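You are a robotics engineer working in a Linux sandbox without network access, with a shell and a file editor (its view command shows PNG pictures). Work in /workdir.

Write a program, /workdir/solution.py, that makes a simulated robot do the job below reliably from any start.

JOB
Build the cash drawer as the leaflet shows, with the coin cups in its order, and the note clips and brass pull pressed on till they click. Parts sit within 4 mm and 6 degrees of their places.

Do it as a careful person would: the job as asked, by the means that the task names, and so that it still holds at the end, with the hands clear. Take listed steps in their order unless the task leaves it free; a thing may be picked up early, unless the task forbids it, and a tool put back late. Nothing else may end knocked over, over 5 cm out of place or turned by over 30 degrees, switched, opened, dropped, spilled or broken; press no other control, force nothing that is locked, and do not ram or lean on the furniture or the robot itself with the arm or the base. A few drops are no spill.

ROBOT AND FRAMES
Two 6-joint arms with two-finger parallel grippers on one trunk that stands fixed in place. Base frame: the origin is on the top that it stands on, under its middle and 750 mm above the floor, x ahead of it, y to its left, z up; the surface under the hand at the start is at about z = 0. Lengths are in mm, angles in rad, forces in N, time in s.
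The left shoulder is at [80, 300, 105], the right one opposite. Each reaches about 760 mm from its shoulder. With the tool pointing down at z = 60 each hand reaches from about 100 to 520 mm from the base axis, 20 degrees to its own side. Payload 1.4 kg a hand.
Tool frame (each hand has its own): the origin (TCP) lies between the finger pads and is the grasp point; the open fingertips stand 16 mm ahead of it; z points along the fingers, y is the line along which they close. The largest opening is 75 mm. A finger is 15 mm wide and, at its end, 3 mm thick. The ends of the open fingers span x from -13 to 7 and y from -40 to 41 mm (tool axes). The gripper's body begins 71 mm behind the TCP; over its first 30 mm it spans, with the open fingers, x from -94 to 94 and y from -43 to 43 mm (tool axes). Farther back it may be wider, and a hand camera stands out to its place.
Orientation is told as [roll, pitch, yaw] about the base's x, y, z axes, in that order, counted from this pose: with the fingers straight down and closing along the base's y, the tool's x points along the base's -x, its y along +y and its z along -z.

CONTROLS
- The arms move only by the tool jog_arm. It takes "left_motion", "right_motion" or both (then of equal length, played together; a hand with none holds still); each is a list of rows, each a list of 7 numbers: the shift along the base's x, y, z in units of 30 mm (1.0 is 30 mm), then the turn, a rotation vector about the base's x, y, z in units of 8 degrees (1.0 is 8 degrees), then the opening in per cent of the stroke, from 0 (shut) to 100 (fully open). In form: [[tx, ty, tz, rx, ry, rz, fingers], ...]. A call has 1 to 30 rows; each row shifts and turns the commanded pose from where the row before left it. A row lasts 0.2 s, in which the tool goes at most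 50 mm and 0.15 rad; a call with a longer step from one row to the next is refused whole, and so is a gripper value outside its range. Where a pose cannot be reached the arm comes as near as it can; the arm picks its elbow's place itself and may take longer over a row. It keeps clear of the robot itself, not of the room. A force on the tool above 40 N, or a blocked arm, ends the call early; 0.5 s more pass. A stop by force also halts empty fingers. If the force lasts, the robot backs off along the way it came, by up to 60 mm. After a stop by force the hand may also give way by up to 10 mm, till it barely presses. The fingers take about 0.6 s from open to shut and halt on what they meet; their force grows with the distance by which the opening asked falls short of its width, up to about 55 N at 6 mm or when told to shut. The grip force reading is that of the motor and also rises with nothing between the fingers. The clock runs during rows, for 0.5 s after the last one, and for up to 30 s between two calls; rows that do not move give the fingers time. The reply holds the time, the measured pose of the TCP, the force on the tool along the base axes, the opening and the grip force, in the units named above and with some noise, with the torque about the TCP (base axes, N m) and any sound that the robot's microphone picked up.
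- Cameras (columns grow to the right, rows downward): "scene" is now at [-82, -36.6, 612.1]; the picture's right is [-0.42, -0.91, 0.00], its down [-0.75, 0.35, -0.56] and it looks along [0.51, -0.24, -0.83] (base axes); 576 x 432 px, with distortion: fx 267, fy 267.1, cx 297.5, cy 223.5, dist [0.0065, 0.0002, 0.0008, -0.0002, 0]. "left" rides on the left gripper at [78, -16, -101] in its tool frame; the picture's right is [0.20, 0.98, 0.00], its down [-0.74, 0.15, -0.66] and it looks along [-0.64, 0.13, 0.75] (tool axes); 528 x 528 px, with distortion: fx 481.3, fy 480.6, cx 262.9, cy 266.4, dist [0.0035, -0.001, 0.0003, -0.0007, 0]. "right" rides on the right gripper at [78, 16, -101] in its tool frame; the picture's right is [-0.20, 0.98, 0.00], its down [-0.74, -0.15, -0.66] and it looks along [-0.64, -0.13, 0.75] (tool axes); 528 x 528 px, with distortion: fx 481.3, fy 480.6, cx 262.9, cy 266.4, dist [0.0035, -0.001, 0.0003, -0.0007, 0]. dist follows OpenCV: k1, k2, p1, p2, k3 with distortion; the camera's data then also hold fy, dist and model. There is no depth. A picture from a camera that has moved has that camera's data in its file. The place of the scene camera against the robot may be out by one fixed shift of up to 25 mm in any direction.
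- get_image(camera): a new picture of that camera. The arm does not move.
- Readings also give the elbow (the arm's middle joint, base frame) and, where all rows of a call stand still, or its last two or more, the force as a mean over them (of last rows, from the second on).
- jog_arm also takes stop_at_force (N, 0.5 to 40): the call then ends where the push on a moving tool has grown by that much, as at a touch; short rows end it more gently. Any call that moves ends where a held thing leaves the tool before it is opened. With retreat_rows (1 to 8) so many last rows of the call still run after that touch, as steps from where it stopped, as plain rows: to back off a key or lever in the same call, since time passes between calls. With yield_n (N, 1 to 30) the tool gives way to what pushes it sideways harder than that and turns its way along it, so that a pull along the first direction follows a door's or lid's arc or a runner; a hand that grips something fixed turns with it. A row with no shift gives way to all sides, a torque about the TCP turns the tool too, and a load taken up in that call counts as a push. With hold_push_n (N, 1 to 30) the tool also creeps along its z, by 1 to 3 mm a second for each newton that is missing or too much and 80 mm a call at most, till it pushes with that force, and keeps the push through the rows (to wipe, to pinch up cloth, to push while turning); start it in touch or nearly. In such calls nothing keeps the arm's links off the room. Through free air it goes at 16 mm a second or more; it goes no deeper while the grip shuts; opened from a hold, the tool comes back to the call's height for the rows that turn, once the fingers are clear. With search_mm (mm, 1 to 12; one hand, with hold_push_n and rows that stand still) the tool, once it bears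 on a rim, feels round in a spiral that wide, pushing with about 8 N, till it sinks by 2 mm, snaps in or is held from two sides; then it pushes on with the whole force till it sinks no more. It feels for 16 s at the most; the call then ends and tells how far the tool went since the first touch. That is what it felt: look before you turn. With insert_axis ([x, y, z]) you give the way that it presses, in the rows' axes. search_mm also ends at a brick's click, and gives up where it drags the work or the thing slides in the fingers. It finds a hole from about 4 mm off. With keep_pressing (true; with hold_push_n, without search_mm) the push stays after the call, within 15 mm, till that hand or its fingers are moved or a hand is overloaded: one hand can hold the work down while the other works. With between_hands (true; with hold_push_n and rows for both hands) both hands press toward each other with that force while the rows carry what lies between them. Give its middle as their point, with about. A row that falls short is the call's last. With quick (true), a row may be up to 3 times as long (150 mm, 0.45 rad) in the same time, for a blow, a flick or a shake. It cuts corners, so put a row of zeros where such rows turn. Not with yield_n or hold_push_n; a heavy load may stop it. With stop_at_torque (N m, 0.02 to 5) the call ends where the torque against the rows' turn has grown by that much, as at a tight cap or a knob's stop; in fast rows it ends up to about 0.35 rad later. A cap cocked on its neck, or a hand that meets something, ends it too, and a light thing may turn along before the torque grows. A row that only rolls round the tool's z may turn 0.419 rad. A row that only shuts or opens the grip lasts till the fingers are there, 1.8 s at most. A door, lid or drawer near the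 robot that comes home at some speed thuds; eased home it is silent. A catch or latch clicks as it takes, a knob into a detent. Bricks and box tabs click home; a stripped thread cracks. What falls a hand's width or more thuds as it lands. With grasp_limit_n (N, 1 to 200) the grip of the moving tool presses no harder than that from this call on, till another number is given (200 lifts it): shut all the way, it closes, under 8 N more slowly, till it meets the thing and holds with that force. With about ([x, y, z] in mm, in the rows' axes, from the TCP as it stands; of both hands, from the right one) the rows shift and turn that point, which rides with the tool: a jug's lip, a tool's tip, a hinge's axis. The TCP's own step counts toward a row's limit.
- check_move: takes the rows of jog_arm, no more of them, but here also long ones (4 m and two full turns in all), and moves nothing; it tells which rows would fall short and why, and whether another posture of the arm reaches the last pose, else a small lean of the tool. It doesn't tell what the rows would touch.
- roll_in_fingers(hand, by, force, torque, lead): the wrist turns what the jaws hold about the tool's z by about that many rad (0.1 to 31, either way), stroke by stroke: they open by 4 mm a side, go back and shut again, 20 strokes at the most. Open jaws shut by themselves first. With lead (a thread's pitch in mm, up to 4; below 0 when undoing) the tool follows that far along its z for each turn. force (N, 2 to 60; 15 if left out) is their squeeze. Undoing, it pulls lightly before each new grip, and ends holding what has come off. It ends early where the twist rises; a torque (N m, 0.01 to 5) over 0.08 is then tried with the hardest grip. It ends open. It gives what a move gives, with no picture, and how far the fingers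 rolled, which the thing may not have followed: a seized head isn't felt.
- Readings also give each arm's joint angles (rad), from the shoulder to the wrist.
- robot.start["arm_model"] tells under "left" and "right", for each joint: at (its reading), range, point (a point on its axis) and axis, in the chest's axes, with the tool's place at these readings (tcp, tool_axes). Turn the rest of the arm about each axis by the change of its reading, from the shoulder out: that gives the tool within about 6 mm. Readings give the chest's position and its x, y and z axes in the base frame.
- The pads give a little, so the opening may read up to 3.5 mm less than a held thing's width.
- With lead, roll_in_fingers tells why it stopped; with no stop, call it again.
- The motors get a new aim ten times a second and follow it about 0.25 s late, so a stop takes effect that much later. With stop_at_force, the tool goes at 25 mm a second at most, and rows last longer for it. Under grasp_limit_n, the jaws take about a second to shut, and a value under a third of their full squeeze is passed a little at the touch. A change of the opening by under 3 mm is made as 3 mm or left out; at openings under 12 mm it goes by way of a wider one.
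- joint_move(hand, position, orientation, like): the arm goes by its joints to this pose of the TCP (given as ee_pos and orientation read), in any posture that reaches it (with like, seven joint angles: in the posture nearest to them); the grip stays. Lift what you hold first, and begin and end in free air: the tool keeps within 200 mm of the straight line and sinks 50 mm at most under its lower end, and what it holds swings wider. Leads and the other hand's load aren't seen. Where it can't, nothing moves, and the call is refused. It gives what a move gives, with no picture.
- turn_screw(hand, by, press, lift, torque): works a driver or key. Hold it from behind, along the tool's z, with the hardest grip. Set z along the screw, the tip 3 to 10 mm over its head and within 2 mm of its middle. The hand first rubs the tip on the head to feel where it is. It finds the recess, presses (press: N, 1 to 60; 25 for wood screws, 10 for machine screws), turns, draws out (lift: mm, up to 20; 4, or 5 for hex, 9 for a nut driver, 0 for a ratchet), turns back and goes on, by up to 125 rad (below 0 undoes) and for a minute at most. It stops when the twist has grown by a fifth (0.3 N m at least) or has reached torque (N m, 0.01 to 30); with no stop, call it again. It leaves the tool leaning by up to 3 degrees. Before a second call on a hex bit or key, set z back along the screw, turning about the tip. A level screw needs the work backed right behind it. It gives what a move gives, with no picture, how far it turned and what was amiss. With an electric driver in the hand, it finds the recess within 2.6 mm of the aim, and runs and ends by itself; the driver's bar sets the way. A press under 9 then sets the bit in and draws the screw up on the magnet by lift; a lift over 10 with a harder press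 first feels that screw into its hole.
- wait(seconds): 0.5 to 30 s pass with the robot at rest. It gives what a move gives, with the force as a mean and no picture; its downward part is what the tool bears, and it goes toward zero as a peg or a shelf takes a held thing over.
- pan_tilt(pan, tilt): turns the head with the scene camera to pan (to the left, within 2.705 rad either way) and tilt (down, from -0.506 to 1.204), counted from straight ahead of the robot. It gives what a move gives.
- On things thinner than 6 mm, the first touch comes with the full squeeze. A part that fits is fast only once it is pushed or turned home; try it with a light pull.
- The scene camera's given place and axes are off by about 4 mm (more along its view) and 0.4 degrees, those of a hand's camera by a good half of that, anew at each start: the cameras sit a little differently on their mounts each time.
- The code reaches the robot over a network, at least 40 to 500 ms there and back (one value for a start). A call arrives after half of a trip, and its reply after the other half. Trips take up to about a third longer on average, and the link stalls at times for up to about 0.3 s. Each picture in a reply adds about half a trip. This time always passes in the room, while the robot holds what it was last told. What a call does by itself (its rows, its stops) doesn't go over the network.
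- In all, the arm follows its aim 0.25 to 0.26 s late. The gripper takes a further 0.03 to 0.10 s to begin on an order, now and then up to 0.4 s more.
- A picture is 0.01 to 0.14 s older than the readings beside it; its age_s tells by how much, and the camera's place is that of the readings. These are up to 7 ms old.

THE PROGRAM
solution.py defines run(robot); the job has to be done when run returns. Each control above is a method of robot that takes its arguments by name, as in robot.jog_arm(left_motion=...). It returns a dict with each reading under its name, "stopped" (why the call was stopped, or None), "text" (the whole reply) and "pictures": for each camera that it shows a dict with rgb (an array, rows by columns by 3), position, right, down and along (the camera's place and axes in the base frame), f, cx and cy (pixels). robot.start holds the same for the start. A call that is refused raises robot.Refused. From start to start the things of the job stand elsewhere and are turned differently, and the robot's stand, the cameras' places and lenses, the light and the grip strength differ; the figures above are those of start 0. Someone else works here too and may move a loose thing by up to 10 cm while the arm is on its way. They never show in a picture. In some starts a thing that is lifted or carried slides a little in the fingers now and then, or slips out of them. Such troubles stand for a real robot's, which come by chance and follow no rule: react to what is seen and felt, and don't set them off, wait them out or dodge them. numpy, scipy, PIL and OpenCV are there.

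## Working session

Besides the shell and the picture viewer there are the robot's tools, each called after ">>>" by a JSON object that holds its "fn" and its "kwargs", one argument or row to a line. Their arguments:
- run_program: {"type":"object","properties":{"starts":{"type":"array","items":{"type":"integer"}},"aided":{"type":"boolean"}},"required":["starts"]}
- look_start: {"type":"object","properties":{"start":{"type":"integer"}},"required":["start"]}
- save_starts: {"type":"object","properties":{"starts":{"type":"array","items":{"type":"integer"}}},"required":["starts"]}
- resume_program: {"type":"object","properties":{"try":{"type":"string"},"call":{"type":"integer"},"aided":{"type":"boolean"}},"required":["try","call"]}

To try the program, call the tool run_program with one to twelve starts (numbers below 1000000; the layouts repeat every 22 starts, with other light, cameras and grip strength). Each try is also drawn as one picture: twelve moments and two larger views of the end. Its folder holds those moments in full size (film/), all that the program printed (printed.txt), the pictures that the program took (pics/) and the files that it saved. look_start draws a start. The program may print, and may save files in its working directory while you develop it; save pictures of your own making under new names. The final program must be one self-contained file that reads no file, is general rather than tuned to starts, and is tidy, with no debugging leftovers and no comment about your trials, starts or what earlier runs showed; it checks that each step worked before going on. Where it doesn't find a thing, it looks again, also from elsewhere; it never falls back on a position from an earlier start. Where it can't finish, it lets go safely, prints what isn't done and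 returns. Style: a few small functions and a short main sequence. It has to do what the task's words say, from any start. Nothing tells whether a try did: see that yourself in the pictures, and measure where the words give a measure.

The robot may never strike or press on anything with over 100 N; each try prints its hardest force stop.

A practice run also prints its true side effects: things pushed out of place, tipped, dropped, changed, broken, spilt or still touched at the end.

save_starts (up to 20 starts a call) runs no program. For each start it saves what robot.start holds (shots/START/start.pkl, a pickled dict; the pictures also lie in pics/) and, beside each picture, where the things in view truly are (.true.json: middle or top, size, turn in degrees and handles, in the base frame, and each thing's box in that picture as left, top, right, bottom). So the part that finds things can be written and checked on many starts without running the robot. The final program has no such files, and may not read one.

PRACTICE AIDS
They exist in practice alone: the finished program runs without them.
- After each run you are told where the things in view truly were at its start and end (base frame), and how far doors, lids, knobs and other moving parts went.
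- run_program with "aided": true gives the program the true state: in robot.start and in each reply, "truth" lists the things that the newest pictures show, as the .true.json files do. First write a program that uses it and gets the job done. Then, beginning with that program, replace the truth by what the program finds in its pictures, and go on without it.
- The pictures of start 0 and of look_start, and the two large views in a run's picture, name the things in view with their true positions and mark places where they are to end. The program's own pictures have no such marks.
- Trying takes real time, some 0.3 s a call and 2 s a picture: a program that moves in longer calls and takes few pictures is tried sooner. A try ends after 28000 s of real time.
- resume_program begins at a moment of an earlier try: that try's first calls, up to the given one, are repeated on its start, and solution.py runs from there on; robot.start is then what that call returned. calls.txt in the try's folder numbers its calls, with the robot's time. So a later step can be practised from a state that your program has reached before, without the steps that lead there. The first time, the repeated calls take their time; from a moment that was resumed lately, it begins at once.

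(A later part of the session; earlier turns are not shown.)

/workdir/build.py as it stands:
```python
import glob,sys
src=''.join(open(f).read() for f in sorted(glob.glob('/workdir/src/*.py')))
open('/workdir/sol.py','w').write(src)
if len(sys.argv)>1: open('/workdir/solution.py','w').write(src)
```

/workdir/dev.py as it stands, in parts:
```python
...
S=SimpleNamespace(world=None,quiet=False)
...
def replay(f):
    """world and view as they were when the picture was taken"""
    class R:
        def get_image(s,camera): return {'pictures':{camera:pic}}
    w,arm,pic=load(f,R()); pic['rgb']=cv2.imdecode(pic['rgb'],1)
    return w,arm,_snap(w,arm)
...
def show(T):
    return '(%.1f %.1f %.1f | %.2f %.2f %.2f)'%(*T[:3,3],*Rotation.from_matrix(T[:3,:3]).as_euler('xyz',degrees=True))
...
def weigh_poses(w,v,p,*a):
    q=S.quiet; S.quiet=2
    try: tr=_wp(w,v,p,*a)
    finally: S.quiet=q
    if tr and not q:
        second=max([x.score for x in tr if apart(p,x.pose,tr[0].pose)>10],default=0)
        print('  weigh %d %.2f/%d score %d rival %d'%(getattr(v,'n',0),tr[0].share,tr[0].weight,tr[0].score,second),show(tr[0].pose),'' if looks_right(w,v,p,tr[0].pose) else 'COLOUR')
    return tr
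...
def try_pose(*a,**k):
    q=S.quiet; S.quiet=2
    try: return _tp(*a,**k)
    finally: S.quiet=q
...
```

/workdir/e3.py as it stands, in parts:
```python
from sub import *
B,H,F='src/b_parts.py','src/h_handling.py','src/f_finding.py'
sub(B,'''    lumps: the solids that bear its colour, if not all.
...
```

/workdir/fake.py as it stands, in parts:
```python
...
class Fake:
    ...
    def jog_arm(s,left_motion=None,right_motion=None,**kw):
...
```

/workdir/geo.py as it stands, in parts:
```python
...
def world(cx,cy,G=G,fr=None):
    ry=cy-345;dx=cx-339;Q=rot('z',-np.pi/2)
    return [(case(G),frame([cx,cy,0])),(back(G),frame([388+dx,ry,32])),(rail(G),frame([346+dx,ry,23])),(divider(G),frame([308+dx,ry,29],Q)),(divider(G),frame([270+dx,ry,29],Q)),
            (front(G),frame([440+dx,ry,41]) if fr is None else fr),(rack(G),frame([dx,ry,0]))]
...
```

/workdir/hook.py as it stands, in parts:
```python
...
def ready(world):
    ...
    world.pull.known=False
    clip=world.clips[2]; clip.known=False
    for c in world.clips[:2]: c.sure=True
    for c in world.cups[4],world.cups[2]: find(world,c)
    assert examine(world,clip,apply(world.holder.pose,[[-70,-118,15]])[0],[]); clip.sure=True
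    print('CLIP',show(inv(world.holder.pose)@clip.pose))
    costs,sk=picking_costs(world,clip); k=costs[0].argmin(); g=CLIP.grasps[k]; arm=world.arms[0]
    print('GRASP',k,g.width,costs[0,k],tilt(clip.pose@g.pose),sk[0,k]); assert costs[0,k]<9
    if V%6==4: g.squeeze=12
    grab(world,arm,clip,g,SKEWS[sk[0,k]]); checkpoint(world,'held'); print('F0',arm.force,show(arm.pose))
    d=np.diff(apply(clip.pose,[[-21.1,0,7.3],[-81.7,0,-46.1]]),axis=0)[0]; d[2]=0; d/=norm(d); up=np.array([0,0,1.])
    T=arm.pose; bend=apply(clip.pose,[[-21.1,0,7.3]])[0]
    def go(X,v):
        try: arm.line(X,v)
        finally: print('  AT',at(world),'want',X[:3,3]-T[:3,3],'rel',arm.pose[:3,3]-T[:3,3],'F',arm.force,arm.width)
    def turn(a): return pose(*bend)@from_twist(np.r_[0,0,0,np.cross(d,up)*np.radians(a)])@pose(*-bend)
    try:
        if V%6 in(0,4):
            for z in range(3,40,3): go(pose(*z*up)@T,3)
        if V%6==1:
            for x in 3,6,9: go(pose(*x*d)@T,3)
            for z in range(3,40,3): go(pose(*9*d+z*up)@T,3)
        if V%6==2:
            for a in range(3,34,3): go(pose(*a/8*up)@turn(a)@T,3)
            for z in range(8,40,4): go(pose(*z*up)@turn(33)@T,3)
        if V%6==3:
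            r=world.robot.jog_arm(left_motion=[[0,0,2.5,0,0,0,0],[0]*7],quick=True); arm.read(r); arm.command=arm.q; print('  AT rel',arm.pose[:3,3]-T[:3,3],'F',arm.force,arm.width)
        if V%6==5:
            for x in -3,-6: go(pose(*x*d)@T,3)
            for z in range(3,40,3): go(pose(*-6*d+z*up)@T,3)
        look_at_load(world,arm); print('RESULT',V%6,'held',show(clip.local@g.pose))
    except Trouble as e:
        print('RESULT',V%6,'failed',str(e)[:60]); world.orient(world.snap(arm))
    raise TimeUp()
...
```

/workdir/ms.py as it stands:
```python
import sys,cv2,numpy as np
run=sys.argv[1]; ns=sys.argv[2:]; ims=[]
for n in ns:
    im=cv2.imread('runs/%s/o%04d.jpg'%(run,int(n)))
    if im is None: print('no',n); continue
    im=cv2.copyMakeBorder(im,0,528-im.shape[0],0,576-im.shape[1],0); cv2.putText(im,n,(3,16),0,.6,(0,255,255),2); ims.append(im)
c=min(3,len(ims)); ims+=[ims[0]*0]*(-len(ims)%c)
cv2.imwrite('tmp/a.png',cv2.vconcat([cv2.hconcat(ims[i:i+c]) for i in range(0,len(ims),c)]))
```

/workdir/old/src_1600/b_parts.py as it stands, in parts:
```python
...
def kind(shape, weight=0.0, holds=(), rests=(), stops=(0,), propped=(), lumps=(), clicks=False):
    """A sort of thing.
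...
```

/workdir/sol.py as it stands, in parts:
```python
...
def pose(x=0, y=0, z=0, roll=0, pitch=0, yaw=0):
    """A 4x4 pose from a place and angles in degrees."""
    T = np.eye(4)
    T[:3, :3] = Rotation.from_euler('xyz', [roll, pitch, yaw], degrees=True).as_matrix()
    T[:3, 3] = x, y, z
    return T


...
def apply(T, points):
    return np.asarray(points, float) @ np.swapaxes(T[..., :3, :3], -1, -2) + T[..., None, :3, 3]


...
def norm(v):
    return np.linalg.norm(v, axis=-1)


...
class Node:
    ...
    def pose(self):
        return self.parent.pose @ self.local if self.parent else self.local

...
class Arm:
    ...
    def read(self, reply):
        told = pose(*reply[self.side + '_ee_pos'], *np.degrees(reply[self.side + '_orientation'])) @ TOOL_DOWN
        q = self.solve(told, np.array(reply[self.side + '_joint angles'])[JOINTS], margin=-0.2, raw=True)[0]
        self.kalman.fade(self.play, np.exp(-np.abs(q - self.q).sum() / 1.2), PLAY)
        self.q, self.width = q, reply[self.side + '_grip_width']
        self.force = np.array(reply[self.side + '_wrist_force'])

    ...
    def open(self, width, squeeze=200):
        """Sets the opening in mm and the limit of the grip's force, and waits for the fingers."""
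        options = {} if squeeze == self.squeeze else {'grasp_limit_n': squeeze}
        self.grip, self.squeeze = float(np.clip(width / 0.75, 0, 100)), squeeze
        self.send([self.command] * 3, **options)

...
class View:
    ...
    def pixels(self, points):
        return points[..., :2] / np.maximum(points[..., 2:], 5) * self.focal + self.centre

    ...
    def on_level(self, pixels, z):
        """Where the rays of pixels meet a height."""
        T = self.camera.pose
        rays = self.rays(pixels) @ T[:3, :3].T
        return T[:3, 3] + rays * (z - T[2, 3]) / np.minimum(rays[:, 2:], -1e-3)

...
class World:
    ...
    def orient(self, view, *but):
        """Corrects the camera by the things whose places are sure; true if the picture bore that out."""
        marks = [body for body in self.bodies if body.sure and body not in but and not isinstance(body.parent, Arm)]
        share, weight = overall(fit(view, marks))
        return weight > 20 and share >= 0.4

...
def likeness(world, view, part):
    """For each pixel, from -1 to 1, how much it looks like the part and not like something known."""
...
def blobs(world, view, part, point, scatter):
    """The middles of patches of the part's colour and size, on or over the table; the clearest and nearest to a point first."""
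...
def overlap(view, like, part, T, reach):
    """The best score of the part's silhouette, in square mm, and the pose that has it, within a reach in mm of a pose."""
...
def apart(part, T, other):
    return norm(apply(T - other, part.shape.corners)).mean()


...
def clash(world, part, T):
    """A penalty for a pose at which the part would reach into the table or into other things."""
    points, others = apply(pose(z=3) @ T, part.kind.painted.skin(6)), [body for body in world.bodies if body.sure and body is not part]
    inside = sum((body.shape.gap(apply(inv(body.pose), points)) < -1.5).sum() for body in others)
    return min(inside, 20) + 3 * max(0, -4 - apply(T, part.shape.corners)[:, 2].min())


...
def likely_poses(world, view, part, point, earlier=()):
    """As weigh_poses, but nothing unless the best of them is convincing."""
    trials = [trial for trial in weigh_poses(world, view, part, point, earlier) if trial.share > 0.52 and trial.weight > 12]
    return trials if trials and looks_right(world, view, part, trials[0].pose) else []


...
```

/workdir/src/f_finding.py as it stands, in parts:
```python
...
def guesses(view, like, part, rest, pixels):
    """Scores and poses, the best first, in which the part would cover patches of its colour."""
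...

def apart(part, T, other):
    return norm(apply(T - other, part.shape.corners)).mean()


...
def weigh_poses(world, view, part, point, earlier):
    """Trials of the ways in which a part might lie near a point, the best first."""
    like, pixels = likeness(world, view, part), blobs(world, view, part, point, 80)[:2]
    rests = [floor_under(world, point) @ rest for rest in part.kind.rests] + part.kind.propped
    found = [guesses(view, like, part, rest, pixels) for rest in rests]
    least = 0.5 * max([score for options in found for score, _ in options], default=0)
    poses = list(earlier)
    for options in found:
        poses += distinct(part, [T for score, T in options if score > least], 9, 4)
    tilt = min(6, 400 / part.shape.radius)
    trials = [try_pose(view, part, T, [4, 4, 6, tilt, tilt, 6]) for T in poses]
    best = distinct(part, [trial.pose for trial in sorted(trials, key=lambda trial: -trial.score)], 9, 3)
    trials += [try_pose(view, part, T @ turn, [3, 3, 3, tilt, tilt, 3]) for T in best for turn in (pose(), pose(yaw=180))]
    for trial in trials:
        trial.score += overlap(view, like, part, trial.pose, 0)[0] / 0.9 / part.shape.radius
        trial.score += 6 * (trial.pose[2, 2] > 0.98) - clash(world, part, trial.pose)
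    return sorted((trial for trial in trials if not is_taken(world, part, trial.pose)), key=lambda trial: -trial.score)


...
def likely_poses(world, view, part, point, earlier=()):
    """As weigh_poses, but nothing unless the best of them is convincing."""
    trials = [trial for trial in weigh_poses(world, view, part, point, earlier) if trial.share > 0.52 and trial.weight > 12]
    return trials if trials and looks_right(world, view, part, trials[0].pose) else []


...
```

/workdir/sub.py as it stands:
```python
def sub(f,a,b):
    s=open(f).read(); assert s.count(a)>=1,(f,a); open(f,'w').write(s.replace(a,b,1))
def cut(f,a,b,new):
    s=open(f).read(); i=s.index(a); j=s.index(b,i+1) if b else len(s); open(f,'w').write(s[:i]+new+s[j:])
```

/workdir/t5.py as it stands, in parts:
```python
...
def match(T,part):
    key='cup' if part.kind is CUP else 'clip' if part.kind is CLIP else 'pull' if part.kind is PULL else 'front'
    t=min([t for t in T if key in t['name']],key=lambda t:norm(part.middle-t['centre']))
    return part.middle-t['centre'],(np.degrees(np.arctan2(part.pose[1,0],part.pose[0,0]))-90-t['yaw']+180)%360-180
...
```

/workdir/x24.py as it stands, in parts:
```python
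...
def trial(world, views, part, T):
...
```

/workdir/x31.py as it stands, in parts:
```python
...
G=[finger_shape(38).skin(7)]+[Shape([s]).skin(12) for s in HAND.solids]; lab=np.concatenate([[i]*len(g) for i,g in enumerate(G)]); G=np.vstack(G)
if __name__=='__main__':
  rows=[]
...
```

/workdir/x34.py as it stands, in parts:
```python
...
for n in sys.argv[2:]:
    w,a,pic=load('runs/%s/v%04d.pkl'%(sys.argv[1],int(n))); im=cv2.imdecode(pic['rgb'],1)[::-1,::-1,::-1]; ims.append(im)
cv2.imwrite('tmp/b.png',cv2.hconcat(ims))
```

>>> {"fn": "run_program", "kwargs": {
  "starts": [2,24,46,68,90,112]
}}

```text
start 2: the program ran to its end; ended at 189 s after 69 calls; force stops 0; side effects: none; picture: runs/050_start2/film.png
truly, at the start (base frame, mm): notched cross rail middle [296.0, -510.0, 23.0], turned -90.0 degrees; drawer divider middle [220.0, -510.0, 29.0], turned -90.0 degrees; drawer divider middle [258.0, -510.0, 29.0], turned -90.0 degrees; grooved back board middle [338.0, -510.0, 32.0], turned -90.0 degrees; oak drawer front middle [390.0, -510.0, 41.0], turned -90.0 degrees; coin cup middle [114.0, 41.0, 27.0], turned 51.0 degrees; coin cup middle [181.0, 185.0, 27.0], turned 17.0 degrees; coin cup middle [-13.0, 106.0, 27.0], turned -19.0 degrees; coin cup middle [69.0, -122.0, 27.0], turned -69.0 degrees; coin cup middle [282.0, 151.0, 27.0], turned -31.0 degrees; coin cup middle [240.0, 68.0, 27.0], turned -87.0 degrees; note clip middle [376.0, 200.0, 34.0], turned -90.0 degrees; note clip middle [376.0, 150.0, 34.0], turned -90.0 degrees; note clip middle [349.0, 34.0, 13.0], turned 72.0 degrees; brass edge pull middle [287.0, 258.0, 9.0], turned 177.0 degrees; yellow plug middle [290.0, 330.0, 7.0], turned -93.0 degrees
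truly, at the end (base frame, mm): notched cross rail middle [296.0, -510.0, 23.0], turned -90.0 degrees; drawer divider middle [220.0, -510.0, 29.0], turned -90.0 degrees; drawer divider middle [258.0, -510.0, 29.0], turned -90.0 degrees; grooved back board middle [338.0, -510.0, 32.0], turned -90.0 degrees; oak drawer front middle [390.0, -510.0, 41.0], turned -90.0 degrees; coin cup middle [114.0, 41.0, 27.0], turned 51.0 degrees; coin cup middle [181.0, 185.0, 27.0], turned 17.0 degrees; coin cup middle [-13.0, 106.0, 27.0], turned -19.0 degrees; coin cup middle [69.0, -122.0, 27.0], turned -69.0 degrees; coin cup middle [282.0, 151.0, 27.0], turned -31.0 degrees; coin cup middle [240.0, 68.0, 27.0], turned -87.0 degrees; note clip middle [376.0, 200.0, 34.0], turned -90.0 degrees; note clip middle [376.0, 150.0, 34.0], turned -90.0 degrees; note clip middle [348.0, 31.0, 37.0], turned 80.0 degrees; brass edge pull middle [287.0, 258.0, 9.0], turned 177.0 degrees; cash drawer case middle [289.0, -165.0, 30.0], turned -90.0 degrees
TIME UP
END t=188 calls=69 real=240 cpu=53 mem=243

start 24: the program ran to its end; ended at 194 s after 70 calls; force stops 0; side effects: till clip2 is still touched; picture: runs/050_start24/film.png
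truly, at the start (base frame, mm): notched cross rail middle [296.0, -510.0, 23.0], turned -90.0 degrees; drawer divider middle [220.0, -510.0, 29.0], turned -90.0 degrees; drawer divider middle [258.0, -510.0, 29.0], turned -90.0 degrees; grooved back board middle [338.0, -510.0, 32.0], turned -90.0 degrees; oak drawer front middle [390.0, -510.0, 41.0], turned -90.0 degrees; coin cup middle [114.0, 41.0, 27.0], turned 51.0 degrees; coin cup middle [181.0, 185.0, 27.0], turned 17.0 degrees; coin cup middle [-13.0, 106.0, 27.0], turned -19.0 degrees; coin cup middle [69.0, -122.0, 27.0], turned -69.0 degrees; coin cup middle [282.0, 151.0, 27.0], turned -31.0 degrees; coin cup middle [240.0, 68.0, 27.0], turned -87.0 degrees; note clip middle [376.0, 200.0, 34.0], turned -90.0 degrees; note clip middle [376.0, 150.0, 34.0], turned -90.0 degrees; note clip middle [349.0, 34.0, 13.0], turned 72.0 degrees; brass edge pull middle [287.0, 258.0, 9.0], turned 177.0 degrees; yellow plug middle [290.0, 330.0, 7.0], turned -93.0 degrees
truly, at the end (base frame, mm): notched cross rail middle [296.0, -510.0, 23.0], turned -90.0 degrees; drawer divider middle [220.0, -510.0, 29.0], turned -90.0 degrees; drawer divider middle [258.0, -510.0, 29.0], turned -90.0 degrees; grooved back board middle [338.0, -510.0, 32.0], turned -90.0 degrees; oak drawer front middle [390.0, -510.0, 41.0], turned -90.0 degrees; coin cup middle [114.0, 41.0, 27.0], turned 51.0 degrees; coin cup middle [181.0, 185.0, 27.0], turned 17.0 degrees; coin cup middle [-13.0, 106.0, 27.0], turned -19.0 degrees; coin cup middle [69.0, -122.0, 27.0], turned -69.0 degrees; coin cup middle [282.0, 151.0, 27.0], turned -31.0 degrees; coin cup middle [240.0, 68.0, 27.0], turned -87.0 degrees; note clip middle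 [376.0, 200.0, 34.0], turned -90.0 degrees; note clip middle [376.0, 150.0, 34.0], turned -90.0 degrees; note clip middle [348.0, 32.0, 37.0], turned 34.0 degrees; brass edge pull middle [287.0, 258.0, 9.0], turned 177.0 degrees; cash drawer case middle [289.0, -165.0, 30.0], turned -90.0 degrees
TIME UP
END t=193 calls=70 real=240 cpu=47 mem=244

start 46: the program ran to its end; ended at 157 s after 62 calls; force stops 1, the hardest at 40 N; side effects: till clip2 is still touched; picture: runs/050_start46/film.png
truly, at the start (base frame, mm): notched cross rail middle [296.0, -510.0, 23.0], turned -90.0 degrees; drawer divider middle [220.0, -510.0, 29.0], turned -90.0 degrees; drawer divider middle [258.0, -510.0, 29.0], turned -90.0 degrees; grooved back board middle [338.0, -510.0, 32.0], turned -90.0 degrees; oak drawer front middle [390.0, -510.0, 41.0], turned -90.0 degrees; coin cup middle [114.0, 41.0, 27.0], turned 51.0 degrees; coin cup middle [181.0, 185.0, 27.0], turned 17.0 degrees; coin cup middle [-13.0, 106.0, 27.0], turned -19.0 degrees; coin cup middle [69.0, -122.0, 27.0], turned -69.0 degrees; coin cup middle [282.0, 151.0, 27.0], turned -31.0 degrees; coin cup middle [240.0, 68.0, 27.0], turned -87.0 degrees; note clip middle [376.0, 200.0, 34.0], turned -90.0 degrees; note clip middle [376.0, 150.0, 34.0], turned -90.0 degrees; note clip middle [349.0, 34.0, 13.0], turned 72.0 degrees; brass edge pull middle [287.0, 258.0, 9.0], turned 177.0 degrees; yellow plug middle [290.0, 330.0, 7.0], turned -93.0 degrees
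truly, at the end (base frame, mm): notched cross rail middle [296.0, -510.0, 23.0], turned -90.0 degrees; drawer divider middle [220.0, -510.0, 29.0], turned -90.0 degrees; drawer divider middle [258.0, -510.0, 29.0], turned -90.0 degrees; grooved back board middle [338.0, -510.0, 32.0], turned -90.0 degrees; oak drawer front middle [390.0, -510.0, 41.0], turned -90.0 degrees; coin cup middle [114.0, 41.0, 27.0], turned 51.0 degrees; coin cup middle [181.0, 185.0, 27.0], turned 17.0 degrees; coin cup middle [-13.0, 106.0, 27.0], turned -19.0 degrees; coin cup middle [69.0, -122.0, 27.0], turned -69.0 degrees; coin cup middle [282.0, 151.0, 27.0], turned -31.0 degrees; coin cup middle [240.0, 68.0, 27.0], turned -87.0 degrees; note clip middle [376.0, 200.0, 34.0], turned -90.0 degrees; note clip middle [376.0, 150.0, 34.0], turned -90.0 degrees; note clip middle [353.0, 28.0, 28.0], turned 8.0 degrees; brass edge pull middle [287.0, 258.0, 9.0], turned 177.0 degrees; cash drawer case middle [289.0, -165.0, 30.0], turned -90.0 degrees
TIME UP
END t=156 calls=62 real=203 cpu=47 mem=244

start 68: the program ran to its end; ended at 135 s after 51 calls; force stops 0; side effects: none; picture: runs/050_start68/film.png
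truly, at the start (base frame, mm): notched cross rail middle [296.0, -510.0, 23.0], turned -90.0 degrees; drawer divider middle [220.0, -510.0, 29.0], turned -90.0 degrees; drawer divider middle [258.0, -510.0, 29.0], turned -90.0 degrees; grooved back board middle [338.0, -510.0, 32.0], turned -90.0 degrees; oak drawer front middle [390.0, -510.0, 41.0], turned -90.0 degrees; coin cup middle [114.0, 41.0, 27.0], turned 51.0 degrees; coin cup middle [181.0, 185.0, 27.0], turned 17.0 degrees; coin cup middle [-13.0, 106.0, 27.0], turned -19.0 degrees; coin cup middle [69.0, -122.0, 27.0], turned -69.0 degrees; coin cup middle [282.0, 151.0, 27.0], turned -31.0 degrees; coin cup middle [240.0, 68.0, 27.0], turned -87.0 degrees; note clip middle [376.0, 200.0, 34.0], turned -90.0 degrees; note clip middle [376.0, 150.0, 34.0], turned -90.0 degrees; note clip middle [349.0, 34.0, 13.0], turned 72.0 degrees; brass edge pull middle [287.0, 258.0, 9.0], turned 177.0 degrees; yellow plug middle [290.0, 330.0, 7.0], turned -93.0 degrees
truly, at the end (base frame, mm): notched cross rail middle [296.0, -510.0, 23.0], turned -90.0 degrees; drawer divider middle [220.0, -510.0, 29.0], turned -90.0 degrees; drawer divider middle [258.0, -510.0, 29.0], turned -90.0 degrees; grooved back board middle [338.0, -510.0, 32.0], turned -90.0 degrees; oak drawer front middle [390.0, -510.0, 41.0], turned -90.0 degrees; coin cup middle [114.0, 41.0, 27.0], turned 51.0 degrees; coin cup middle [181.0, 185.0, 27.0], turned 17.0 degrees; coin cup middle [-13.0, 106.0, 27.0], turned -19.0 degrees; coin cup middle [69.0, -122.0, 27.0], turned -69.0 degrees; coin cup middle [282.0, 151.0, 27.0], turned -31.0 degrees; coin cup middle [240.0, 68.0, 27.0], turned -87.0 degrees; note clip middle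 [376.0, 200.0, 34.0], turned -90.0 degrees; note clip middle [376.0, 150.0, 34.0], turned -90.0 degrees; note clip middle [349.0, 34.0, 13.0], turned 72.0 degrees; brass edge pull middle [287.0, 258.0, 9.0], turned 177.0 degrees; cash drawer case middle [289.0, -165.0, 30.0], turned -90.0 degrees
AssertionError
END t=135 calls=51 real=178 cpu=43 mem=244

start 90: the program ran to its end; ended at 152 s after 51 calls; force stops 0; side effects: none; picture: runs/050_start90/film.png
truly, at the start (base frame, mm): notched cross rail middle [296.0, -510.0, 23.0], turned -90.0 degrees; drawer divider middle [220.0, -510.0, 29.0], turned -90.0 degrees; drawer divider middle [258.0, -510.0, 29.0], turned -90.0 degrees; grooved back board middle [338.0, -510.0, 32.0], turned -90.0 degrees; oak drawer front middle [390.0, -510.0, 41.0], turned -90.0 degrees; coin cup middle [114.0, 41.0, 27.0], turned 51.0 degrees; coin cup middle [181.0, 185.0, 27.0], turned 17.0 degrees; coin cup middle [-13.0, 106.0, 27.0], turned -19.0 degrees; coin cup middle [69.0, -122.0, 27.0], turned -69.0 degrees; coin cup middle [282.0, 151.0, 27.0], turned -31.0 degrees; coin cup middle [240.0, 68.0, 27.0], turned -87.0 degrees; note clip middle [376.0, 200.0, 34.0], turned -90.0 degrees; note clip middle [376.0, 150.0, 34.0], turned -90.0 degrees; note clip middle [349.0, 34.0, 13.0], turned 72.0 degrees; brass edge pull middle [287.0, 258.0, 9.0], turned 177.0 degrees; yellow plug middle [290.0, 330.0, 7.0], turned -93.0 degrees
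truly, at the end (base frame, mm): notched cross rail middle [296.0, -510.0, 23.0], turned -90.0 degrees; drawer divider middle [220.0, -510.0, 29.0], turned -90.0 degrees; drawer divider middle [258.0, -510.0, 29.0], turned -90.0 degrees; grooved back board middle [338.0, -510.0, 32.0], turned -90.0 degrees; oak drawer front middle [390.0, -510.0, 41.0], turned -90.0 degrees; coin cup middle [114.0, 41.0, 27.0], turned 51.0 degrees; coin cup middle [181.0, 185.0, 27.0], turned 17.0 degrees; coin cup middle [-13.0, 106.0, 27.0], turned -19.0 degrees; coin cup middle [69.0, -122.0, 27.0], turned -69.0 degrees; coin cup middle [282.0, 151.0, 27.0], turned -31.0 degrees; coin cup middle [240.0, 68.0, 27.0], turned -87.0 degrees; note clip middle [376.0, 200.0, 34.0], turned -90.0 degrees; note clip middle [376.0, 150.0, 34.0], turned -90.0 degrees; note clip middle [349.0, 34.0, 13.0], turned 72.0 degrees; brass edge pull middle [287.0, 258.0, 9.0], turned 177.0 degrees; cash drawer case middle [289.0, -165.0, 30.0], turned -90.0 degrees
AssertionError
END t=151 calls=51 real=184 cpu=46 mem=245

start 112: the program ran to its end; ended at 161 s after 68 calls; force stops 1, the hardest at 40 N; side effects: till clip2 is still touched; picture: runs/050_start112/film.png
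truly, at the start (base frame, mm): notched cross rail middle [296.0, -510.0, 23.0], turned -90.0 degrees; drawer divider middle [220.0, -510.0, 29.0], turned -90.0 degrees; drawer divider middle [258.0, -510.0, 29.0], turned -90.0 degrees; grooved back board middle [338.0, -510.0, 32.0], turned -90.0 degrees; oak drawer front middle [390.0, -510.0, 41.0], turned -90.0 degrees; coin cup middle [114.0, 41.0, 27.0], turned 51.0 degrees; coin cup middle [181.0, 185.0, 27.0], turned 17.0 degrees; coin cup middle [-13.0, 106.0, 27.0], turned -19.0 degrees; coin cup middle [69.0, -122.0, 27.0], turned -69.0 degrees; coin cup middle [282.0, 151.0, 27.0], turned -31.0 degrees; coin cup middle [240.0, 68.0, 27.0], turned -87.0 degrees; note clip middle [376.0, 200.0, 34.0], turned -90.0 degrees; note clip middle [376.0, 150.0, 34.0], turned -90.0 degrees; note clip middle [349.0, 34.0, 13.0], turned 72.0 degrees; brass edge pull middle [287.0, 258.0, 9.0], turned 177.0 degrees; yellow plug middle [290.0, 330.0, 7.0], turned -93.0 degrees
truly, at the end (base frame, mm): notched cross rail middle [296.0, -510.0, 23.0], turned -90.0 degrees; drawer divider middle [220.0, -510.0, 29.0], turned -90.0 degrees; drawer divider middle [258.0, -510.0, 29.0], turned -90.0 degrees; grooved back board middle [338.0, -510.0, 32.0], turned -90.0 degrees; oak drawer front middle [390.0, -510.0, 41.0], turned -90.0 degrees; coin cup middle [114.0, 41.0, 27.0], turned 51.0 degrees; coin cup middle [181.0, 185.0, 27.0], turned 17.0 degrees; coin cup middle [-13.0, 106.0, 27.0], turned -19.0 degrees; coin cup middle [69.0, -122.0, 27.0], turned -69.0 degrees; coin cup middle [282.0, 151.0, 27.0], turned -31.0 degrees; coin cup middle [240.0, 68.0, 27.0], turned -87.0 degrees; note clip middle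 [376.0, 200.0, 34.0], turned -90.0 degrees; note clip middle [376.0, 150.0, 34.0], turned -90.0 degrees; note clip middle [378.0, 21.0, 25.0], turned 8.0 degrees; brass edge pull middle [287.0, 258.0, 9.0], turned 177.0 degrees; cash drawer case middle [289.0, -165.0, 30.0], turned -90.0 degrees
TIME UP
END t=161 calls=68 real=199 cpu=40 mem=243
```

```bash
cd /workdir; for s in 2 24 46 68 90 112; do echo == $s; grep -v 'fit \|stops so far.*N$\|FOLLOW' runs/050_start$s/log.txt | cut -c1-160 | awk '/^CLIP/,0'; done
```

```text
== 2
CLIP (-25.6 -129.4 12.8 | -90.07 -0.00 -40.41)
GRASP 24 7.8 0.1052498683218161 0.0662834930077969 0
   over [57] 
 hold [60] width 6.6 (-0.3 -0.0 0.2 | -0.15 -0.20 0.27)
CHECKPOINT held 60 t=174
F0 [ 0.  -1.   4.2] (298.5 38.5 21.3 | 179.90 0.02 -179.49)
  AT [61] want [0. 0. 3.] rel [-0.55 -0.52  3.4 ] F [-1.4  0.5 -3. ] 6.6
  AT [62] want [0. 0. 6.] rel [-0.83  0.15  5.54] F [ 0.4 -0.7 -2.9] 6.6
  AT [63] want [0. 0. 9.] rel [-0.71 -0.06  7.63] F [-0.2  1.  -3.9] 6.6
   [64] heard: thud, thud
  AT [64] want [ 0.  0. 12.] rel [ 4.96  2.32 20.39] F [ 0.9  0.4 -1. ] 6.2
  AT [65] want [ 0.  0. 15.] rel [ 4.54  0.67 13.18] F [-1.1  2.3  0.9] 6.2
  AT [66] want [ 0.  0. 18.] rel [ 4.38 -0.04 16.16] F [ 1.3  1.5 -3.7] 6.2
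  AT [67] want [ 0.  0. 21.] rel [ 4.72 -0.76 19.44] F [ 2.6  0.2 -3.2] 6.2
  AT [68] want [ 0.  0. 24.] rel [ 7.55 -3.12 23.11] F [ 1.6  1.5 -4.2] 3.0
RESULT 0 failed it slipped out of the fingers
TIME UP
END t=188 calls=69 real=240 cpu=53 mem=243
== 24
CLIP (-25.5 -129.8 12.6 | -90.17 0.16 -40.46)
GRASP 24 7.8 0.06721275295934961 0.23213912521574698 0
   over [56] 
 hold [59] width 6.6 (-0.2 -0.9 -0.4 | 0.23 -0.47 0.13)
CHECKPOINT held 59 t=170
F0 [-0.4  2.   4.5] (297.5 34.9 21.7 | -179.70 0.16 -179.75)
  AT [60] want [-3.   -0.03  0.  ] rel [-0.29 -1.09  0.68] F [ 5.9 -3.1  0.7] 6.6
  AT [61] want [-6.   -0.07  0.  ] rel [-0.82 -1.26  1.  ] F [ 6.2 -4.   2.4] 6.6
  AT [62] want [-9.  -0.1  0. ] rel [-1.74 -0.67  1.21] F [ 7.6 -3.   0.3] 6.6
  AT [63] want [-9.  -0.1  3. ] rel [-1.63 -0.79  2.73] F [ 1.2  1.8 -2. ] 6.6
  AT [64] want [-9.  -0.1  6. ] rel [ 9.03 -6.6  16.66] F [4.6 1.1 0.2] 4.8
  AT [65] want [-9.  -0.1  9. ] rel [ 8.12 -5.88 12.  ] F [2.3 1.7 2.6] 4.8
  AT [66] want [-9.  -0.1 12. ] rel [ 8.11 -5.78 11.8 ] F [1.7 2.4 0.2] 4.8
  AT [67] want [-9.  -0.1 15. ] rel [ 8.63 -6.59 15.61] F [ 2.1  1.9 -3.1] 4.8
  AT [68] want [-9.  -0.1 18. ] rel [ 8.43 -6.49 15.81] F [ 4.8 -0.5 -1.9] 4.8
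  AT [69] want [-9.  -0.1 21. ] rel [ 7.53 -2.34 19.16] F [  7.1   0.7 -14.3] 3.1
RESULT 1 failed it slipped out of the fingers
TIME UP
END t=193 calls=70 real=240 cpu=47 mem=244
== 46
CLIP (-25.3 -129.4 12.7 | -90.03 0.00 -40.20)
GRASP 24 7.8 0.2580307518214422 0.026385025928253435 0
   over [55] 
 hold [58] width 7.2 (1.5 -0.1 1.1 | -0.09 0.06 0.17)
CHECKPOINT held 58 t=147
F0 [ 2.8 -1.8  5. ] (298.9 35.6 20.2 | 179.91 -0.25 -179.61)
  AT [59] want [0.51 0.01 4.67] rel [ 0.48 -1.19  5.17] F [-6.6  4.3 -0.8] 7.2
  AT [60] want [1.25 0.02 9.31] rel [-0.91 -1.25  9.82] F [-4.6  3.  -1.1] 7.2
   [61] stops so far: 1, the hardest at 40 N / stopped in row 12 (left hand): the force on the tool passed its limit at 40 N (the readings are from after the st
  AT [61] want [ 2.21  0.03 13.9 ] rel [ 2.96 -5.33 22.99] F [ 4.2 -2.2  4.2] 7.2
RESULT 2 failed the left arm was stopped: stopped in row 12 (left hand): the
TIME UP
END t=156 calls=62 real=203 cpu=47 mem=244
== 68
== 90
CLIP (-14.9 -114.7 12.9 | -90.10 0.08 145.91)
GRASP 0 25.6 inf 90.02406015390616 0
Traceback (most recent call last):
  File "/workdir/dev.py", line 212, in main
    sol.run(robot)
    ~~~~~~~^^^^^^^
  File "/workdir/sol.py", line 2132, in run
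    get_ready(world)
    ~~~~~~~~~^^^^^^^
  File "<string>", line 13, in ready
AssertionError
END t=151 calls=51 real=184 cpu=46 mem=245
== 112
CLIP (-25.4 -129.5 12.5 | -90.13 0.07 -40.34)
GRASP 24 7.8 0.24372976373199487 0.1433400575871175 0
   over [53] 
 hold [56] width 6.7 (-0.6 -1.1 -0.2 | 0.23 -0.23 0.13)
CHECKPOINT held 56 t=144
F0 [-0.3 -1.1  4.8] (299.3 37.1 21.4 | -179.68 0.08 -179.37)
  AT [57] want [3.   0.05 0.  ] rel [3.07 1.02 0.51] F [-6.   4.8 -0.5] 6.7
  AT [58] want [6.   0.11 0.  ] rel [3.71 0.12 0.89] F [-5.4  4.5 -0.2] 6.7
  AT [59] want [6.   0.11 3.  ] rel [4.29 0.83 2.3 ] F [-3.3  3.  -1.5] 6.7
  AT [60] want [6.   0.11 6.  ] rel [3.82 0.52 5.55] F [-1.4  0.2 -2.3] 6.7
  AT [61] want [6.   0.11 9.  ] rel [4.22 0.94 7.87] F [ 0.2 -0.6 -2.6] 6.7
  AT [62] want [ 6.    0.11 12.  ] rel [11.68 -3.3  18.77] F [ 2.7 -2.9  0.3] 4.0
  AT [63] want [ 6.    0.11 15.  ] rel [10.08 -1.81 14.34] F [-1.1  1.6  1.6] 4.0
  AT [64] want [ 6.    0.11 18.  ] rel [10.68 -2.   17.04] F [-1.2  2.9 -3.2] 4.0
  AT [65] want [ 6.    0.11 21.  ] rel [10.98 -1.8  19.45] F [ 0.8  0.6 -2.6] 4.0
  AT [66] want [ 6.    0.11 24.  ] rel [10.79 -2.09 22.16] F [ 0.9  0.3 -2.7] 4.0
   [67] stops so far: 1, the hardest at 40 N / stopped in row 4 (left hand): the force on the tool passed its limit at 40 N (the readings are from after the sto
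  AT [67] want [ 6.    0.11 27.  ] rel [26.74 -3.66 33.31] F [-2.5  0.1  3. ] 6.8
RESULT 5 failed the left arm was stopped: stopped in row 4 (left hand): the 
TIME UP
END t=161 calls=68 real=199 cpu=40 mem=243
```

```bash
cd /workdir; for s in 68 90 2 24; do echo == $s; grep -v 'fit ' runs/050_start$s/log.txt | cut -c1-160 | awk '/FOUND blue/,/^CLIP|Trace/'; done; python ms.py 050_start90 $(grep weigh runs/050_start90/log.txt | tail -3 | awk '{print $2}')
```

```text
== 68
FOUND blue cup [45] (282.5 149.9 -0.3 | -0.17 -0.01 59.37)
 examine [346.55  30.5   15.  ] [45]
  weigh 47 0.48/28 score 9 rival 8 (458.6 72.7 50.1 | -2.78 0.70 47.16) 
  weigh 49 0.45/19 score 7 rival 0 (499.9 21.3 46.8 | -3.24 1.39 0.27) 
  weigh 51 0.00/0 score 0 rival -22 (474.0 75.2 11.0 | 17.37 27.99 49.65) COLOUR
Traceback (most recent call last):
== 90
FOUND blue cup [45] (282.1 149.7 -0.5 | 0.05 -0.18 59.20)
 examine [346.27  30.31  15.  ] [45]
  weigh 47 0.43/59 score 12 rival 10 (220.1 2.9 43.8 | -2.27 4.47 -164.06) 
  weigh 49 0.44/33 score 10 rival 10 (482.7 76.3 26.0 | 168.42 34.69 -150.81) 
  weigh 51 0.52/34 score 11 rival 7 (402.2 32.5 11.6 | -91.33 0.55 145.56) 
CLIP (-14.9 -114.7 12.9 | -90.10 0.08 145.91)
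== 2
FOUND blue cup [47] (281.6 152.6 -0.2 | -0.02 0.10 59.40)
 examine [346.12  33.48  15.  ] [47]
  weigh 49 0.56/22 score 11 rival 10 (447.9 -48.5 54.1 | -6.42 -3.44 -64.36) 
  weigh 51 0.78/35 score 18 rival 10 (389.9 20.1 14.1 | -89.01 -0.40 -39.99) 
  weigh 53 0.83/55 score 30 rival 12 (390.6 21.4 12.7 | -90.53 -0.27 -40.26) 
CLIP (-25.6 -129.4 12.8 | -90.07 -0.00 -40.41)
== 24
FOUND blue cup [46] (280.4 149.8 -0.5 | 0.01 -0.15 59.04)
 examine [344.14  30.71  15.  ] [46]
  weigh 48 0.47/28 score 9 rival 5 (456.7 74.8 44.6 | -0.98 4.26 48.68) 
  weigh 50 0.76/39 score 19 rival 14 (388.6 19.0 11.0 | -89.23 0.12 -40.44) 
  weigh 52 0.83/48 score 21 rival 10 (389.8 18.3 11.1 | -90.38 0.05 -40.62) 
CLIP (-25.5 -129.8 12.6 | -90.17 0.16 -40.46)
```

View /workdir/tmp/a.png

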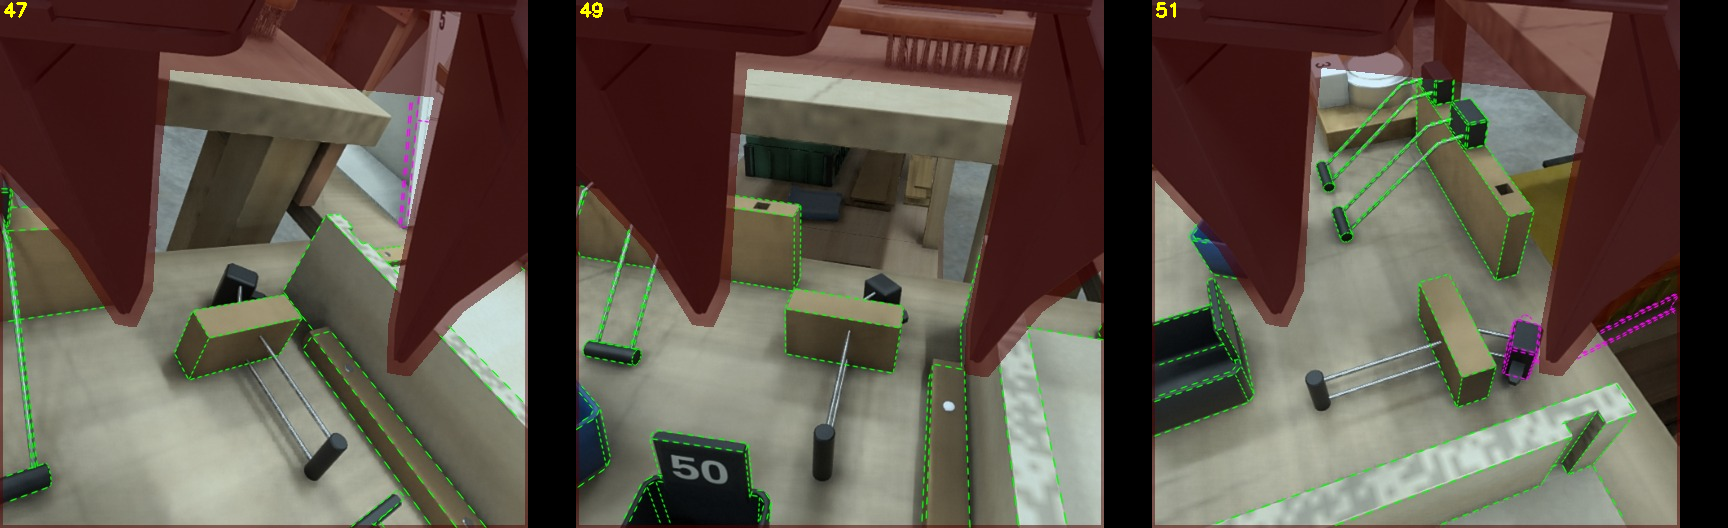

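```bash
cd /workdir; cat > x35.py <<'E'
from dev import *
S.quiet=2
for run,ns in (('050_start90',(47,49,51)),('050_start68',(47,49,51)),('050_start24',(48,))):
  for n in ns:
    w,a,v=replay('runs/%s/v%04d.pkl'%(run,n)); c=w.clips[2]; w.orient(v,c)
    pt=apply(w.holder.pose,[[-70,-118,15]])[0]
    T=w.holder.pose@pose(-25.5,-129.6,12.7,-90,0,-40.4)
    px=blobs(w,v,c,pt,80)
    print(run,n,'blobs',v.on_level(px[:5],12)[:,:2].round().tolist(),'true head',apply(T,[[0,0,9]])[0].round(),'roller',apply(T,[[-81.7,0,-46]])[0].round())
    tr=weigh_poses(w,v,c,pt,())
    for t in tr[:3]+[t for t in tr[3:] if t.share>.52 and t.weight>12][:2]: print('    %.2f/%d %.0f'%(t.share,t.weight,t.score),show(t.pose),'apart %.0f'%apart(c,t.pose,T))
    t=try_pose(v,c,T,[4,4,6,6,6,6]); like=likeness(w,v,c)
    print('   true %.2f/%d %.0f'%(t.share,t.weight,t.score),'overlap %.1f'%(overlap(v,like,c,t.pose,0)[0]/.9/c.shape.radius),'clash',clash(w,c,t.pose))
E
python x35.py
```

```text
050_start90 47 blobs [[401.0, 19.0], [300.0, 34.0]] true head [397.  26.  13.] roller [299.  37.  13.]
    0.43/59 12 (220.1 2.9 43.8 | -2.27 4.47 -164.06) apart 118
    0.50/29 11 (461.5 74.0 48.0 | 2.11 4.56 46.87) apart 98
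    0.47/31 10 (461.2 72.4 48.6 | 2.58 4.10 46.21) apart 97
    0.54/46 -12 (392.7 36.9 5.3 | 95.36 1.32 25.08) apart 26
   true 0.81/44 20 overlap 2.6 clash 0
050_start90 49 blobs [[409.0, 26.0], [306.0, 37.0], [500.0, 84.0]] true head [397.  25.  13.] roller [299.  36.  13.]
    0.44/33 11 (482.7 76.3 26.0 | 168.42 34.69 -150.81) apart 163
    0.51/40 10 (486.0 80.0 9.9 | 0.89 25.60 37.58) apart 111
    0.46/40 8 (485.6 79.3 9.8 | 2.35 25.84 38.46) apart 110
   true 0.84/48 23 overlap -1.9 clash 0
050_start90 51 blobs [[396.0, 24.0], [299.0, 39.0]] true head [397.  25.  13.] roller [299.  36.  13.]
    0.53/41 9 (396.0 28.8 19.7 | -85.30 -4.78 151.13) apart 83
    0.46/35 9 (391.5 18.9 10.5 | 90.29 0.48 140.53) apart 76
    0.52/38 8 (395.2 28.8 20.3 | -84.27 -4.14 151.44) apart 83
    0.66/28 -24 (403.1 20.4 12.5 | 87.22 -8.64 -136.45) apart 87
    0.59/32 -25 (401.8 37.8 5.9 | -84.89 -2.93 154.49) apart 87
   true 0.81/51 24 overlap 4.6 clash 0
050_start68 47 blobs [[401.0, 20.0], [300.0, 34.0]] true head [397.  25.  13.] roller [299.  37.  13.]
    0.48/28 10 (458.6 72.7 50.1 | -2.78 0.70 47.16) apart 97
    0.57/31 9 (212.5 -0.3 16.1 | -1.96 21.34 -163.91) apart 123
    0.55/33 9 (213.1 -0.3 19.1 | -1.35 18.74 -164.05) apart 123
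    0.58/23 7 (214.4 1.7 25.7 | -179.68 -44.46 -164.42) apart 123
    0.55/20 5 (474.0 75.2 11.0 | 17.37 27.99 49.65) apart 101
   true 0.79/42 19 overlap 3.7 clash 0
050_start68 49 blobs [[410.0, 23.0], [302.0, 35.0]] true head [397.  24.  13.] roller [299.  35.  13.]
    0.45/19 8 (499.9 21.3 46.8 | -3.24 1.39 0.27) apart 115
    0.46/17 3 (499.1 25.9 50.2 | 7.79 -3.17 6.96) apart 117
    0.00/0 0 (495.6 35.3 54.3 | -13.53 6.65 -163.33) apart 177
   true 0.82/29 14 overlap -2.3 clash 0
050_start68 51 blobs [[302.0, 38.0], [386.0, 11.0]] true head [397.  24.  13.] roller [299.  35.  13.]
   true 0.81/18 8 overlap -0.5 clash 0
050_start24 48 blobs [[398.0, 21.0], [297.0, 34.0]] true head [394.  26.  13.] roller [297.  37.  13.]
    0.47/28 9 (456.7 74.8 44.6 | -0.98 4.26 48.68) apart 96
    0.53/25 5 (475.4 80.4 16.0 | 86.34 2.46 60.30) apart 103
    0.51/25 5 (473.7 82.4 13.5 | 90.88 1.26 62.09) apart 103
    0.54/42 -14 (240.2 -37.7 14.9 | 90.32 -0.97 -96.32) apart 115
    0.53/45 -14 (241.2 -38.6 14.7 | 91.02 -1.48 -96.06) apart 115
   true 0.79/43 19 overlap 1.5 clash 0
```

```bash
cd /workdir; cat > x36.py <<'E'
from dev import *
import re,glob
S.quiet=2
def dataset(name):
    out=[]
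    for f in sorted(glob.glob('runs/04[157]_*/log.txt')+glob.glob('runs/050_*/log.txt')):
        run=f.split('/')[1]; cur=None
        for l in open(f):
            if l.startswith('find '): cur=[] if name in l else None
            elif l.startswith('FOUND blue') and '050' in run and name=='note clip': cur=[]
            if cur is None: continue
            m=re.match(r' examine \[(.*?)\]',l)
            if m: pt=np.array(m.group(1).split(),float); first=True
            m=re.match(r'  weigh (\d+)',l)
            if m: cur.append((int(m.group(1)),pt))
            m=re.match(r'FOUND .*\((.*)\)',l)
            if m and name in l or l.startswith(('CLIP','Traceback')) and '050' in run:
                T=pose(*map(float,m.group(1).replace('|','').split())) if m else None
                out+=[(run,n,p,T) for n,p in cur]; cur=None
    return out
def evaluate(name,verbose=True,part=slice(None)):
    good=tot=0; t0=time.time(); res=[]
    for run,n,pt,T in dataset(name)[part]:
        try: w,a,v=replay('runs/%s/v%04d.pkl'%(run,n))
        except FileNotFoundError: continue
        cs=[p for p in w.parts if name in p.name and not p.known]
        if not cs: continue
        c=cs[0]; w.planned=[]; w.orient(v,c)
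        if T is None: T=w.holder.pose@pose(-25.5,-129.6,12.7,-90,0,-40.4)
        t=try_pose(v,c,T,[3,3,3,3,3,3])
        if t.weight<15 or t.share<.6 or norm(apply(T,[c.shape.middle])[0]-pt)>130: continue
        tr=sol.likely_poses(w,v,c,pt)
        ok=bool(tr) and apart(c,tr[0].pose,T)<12; tot+=1; good+=ok
        rv=max([x.score for x in tr if apart(c,x.pose,tr[0].pose)>10],default=0) if tr else 0
        res.append((ok,bool(tr),tr[0].score-rv if tr else 0))
        if verbose and not ok: print(run,n,'true %.2f/%d'%(t.share,t.weight),'got %.2f/%d %.0f (%.0f) apart %.0f'%(tr[0].share,tr[0].weight,tr[0].score,rv,apart(c,tr[0].pose,T)) if tr else 'none',flush=True)
    print(name,good,'/',tot,'wrong',sum(1 for o,t,_ in res if t and not o),'margin right %.1f'%np.mean([min(m,22) for o,_,m in res if o]),'%.0fs'%(time.time()-t0))
if __name__=='__main__': evaluate(sys.argv[1])
E
timeout 570 python x36.py 'note clip'
```

```text
041_start1 171 true 0.70/29 got 0.59/18 13 (12) apart 56
041_start1 173 true 0.78/55 got 0.57/28 10 (9) apart 84
041_start2 106 true 0.66/18 none
041_start2 108 true 0.62/34 none
041_start6 110 true 0.80/57 none
041_start8 112 true 0.78/76 got 0.54/32 12 (0) apart 80
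041_start8 114 true 0.78/76 got 0.76/62 28 (10) apart 28
045_start2 107 true 0.65/16 none
045_start2 109 true 0.68/22 none
045_start2 113 true 0.63/20 none
047_start68 104 true 0.81/38 none
047_start68 679 true 0.80/60 none
047_start72 112 true 0.81/55 none
047_start74 112 true 0.81/65 got 0.55/70 20 (15) apart 26
047_start80 118 true 0.80/60 got 0.60/26 14 (12) apart 86
050_start112 49 true 0.83/47 got 0.53/38 8 (7) apart 183
050_start2 49 true 0.82/46 got 0.56/22 12 (10) apart 107
050_start24 48 true 0.79/43 got 0.53/25 5 (-14) apart 103
050_start24 52 true 0.83/46 none
050_start46 47 true 0.79/41 got 0.54/30 7 (6) apart 105
050_start46 51 true 0.81/54 got 0.55/42 14 (11) apart 162
050_start68 47 true 0.78/42 got 0.57/31 9 (7) apart 123
050_start68 49 true 0.82/29 none
050_start68 51 true 0.81/18 none
050_start90 47 true 0.81/43 got 0.54/46 -12 (0) apart 26
050_start90 49 true 0.83/48 none
050_start90 51 true 0.82/52 got 0.53/41 9 (-24) apart 83
note clip 40 / 67 wrong 14 margin right 15.0 375s
```

```bash
cd /workdir; python - <<'E'
from sub import *
f='src/f_finding.py'
sub(f,'''def apart(part, T, other):''','''def spanning(view, part, rest, pixels):
    """Poses in which a part with a lump at each end would reach from one patch to another."""
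    anchors = apply(rest, [(lump.min(0) + lump.max(0)) / 2 for lump in part.kind.lumps])
    for pair in itertools.permutations(pixels, 2) if len(anchors) == 2 else ():
        ends = view.on_level(np.array(pair), anchors[:, 2:])
        due, span = (complex(*(points[1] - points[0])[:2]) for points in (anchors, ends))
        if abs(abs(span) - abs(due)) < 16:
            yield pose(*ends.mean(0), yaw=np.angle(span / due, deg=True)) @ pose(*-anchors.mean(0)) @ rest


def apart(part, T, other):''')
sub(f,'''blobs(world, view, part, point, 80)[:2]
''','''blobs(world, view, part, point, 80)[:4]
''')
sub(f,'''guesses(view, like, part, rest, pixels) for rest in rests]''','''guesses(view, like, part, rest, pixels[:2]) for rest in rests]''')
sub(f,'''    poses = list(earlier)
''','''    poses = [*earlier, *(T for rest in rests for T in spanning(view, part, rest, pixels))]
''')
sub(f,'''if trial.share > 0.52 and trial.weight > 12]''','''if trial.share > 0.52 and trial.weight > 12 and trial.score > 0]''')
E
python build.py; timeout 570 python x36.py 'note clip'
```

```text
041_start1 171 true 0.70/29 got 0.59/18 13 (12) apart 56
041_start2 106 true 0.66/18 none
041_start2 108 true 0.62/34 none
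045_start2 107 true 0.65/16 none
045_start2 109 true 0.68/22 none
045_start2 113 true 0.63/20 none
045_start30 110 true 0.72/65 got 0.60/112 32 (31) apart 51
047_start68 679 true 0.80/60 none
047_start80 116 true 0.77/41 got 0.77/79 36 (14) apart 138
047_start80 118 true 0.80/60 got 0.60/26 14 (12) apart 86
note clip 57 / 67 wrong 4 margin right 14.3 438s
```

```bash
cd /workdir; python - <<'E'
from sub import *
cut('hook.py','        if V%6 in(0,4):','        look_at_load','''        def rows(zs,**k):
            r=world.robot.jog_arm(left_motion=[[0,0,z/30,0,0,0,0] for z in zs],**k); arm.read(r); arm.command=arm.q; print('  AT rel',arm.pose[:3,3]-T[:3,3],'F',arm.force,arm.width)
        if V%3==0: rows([75,0],quick=True)
        if V%3==1: rows([148,0],quick=True)
        if V%3==2: rows([48,30,0])
''')
sub('hook.py','    if V%6==4: g.squeeze=12\n','')
s=open('hook.py').read().replace('V%6','V%3'); open('hook.py','w').write(s)
E
```

```text
(no output)
```

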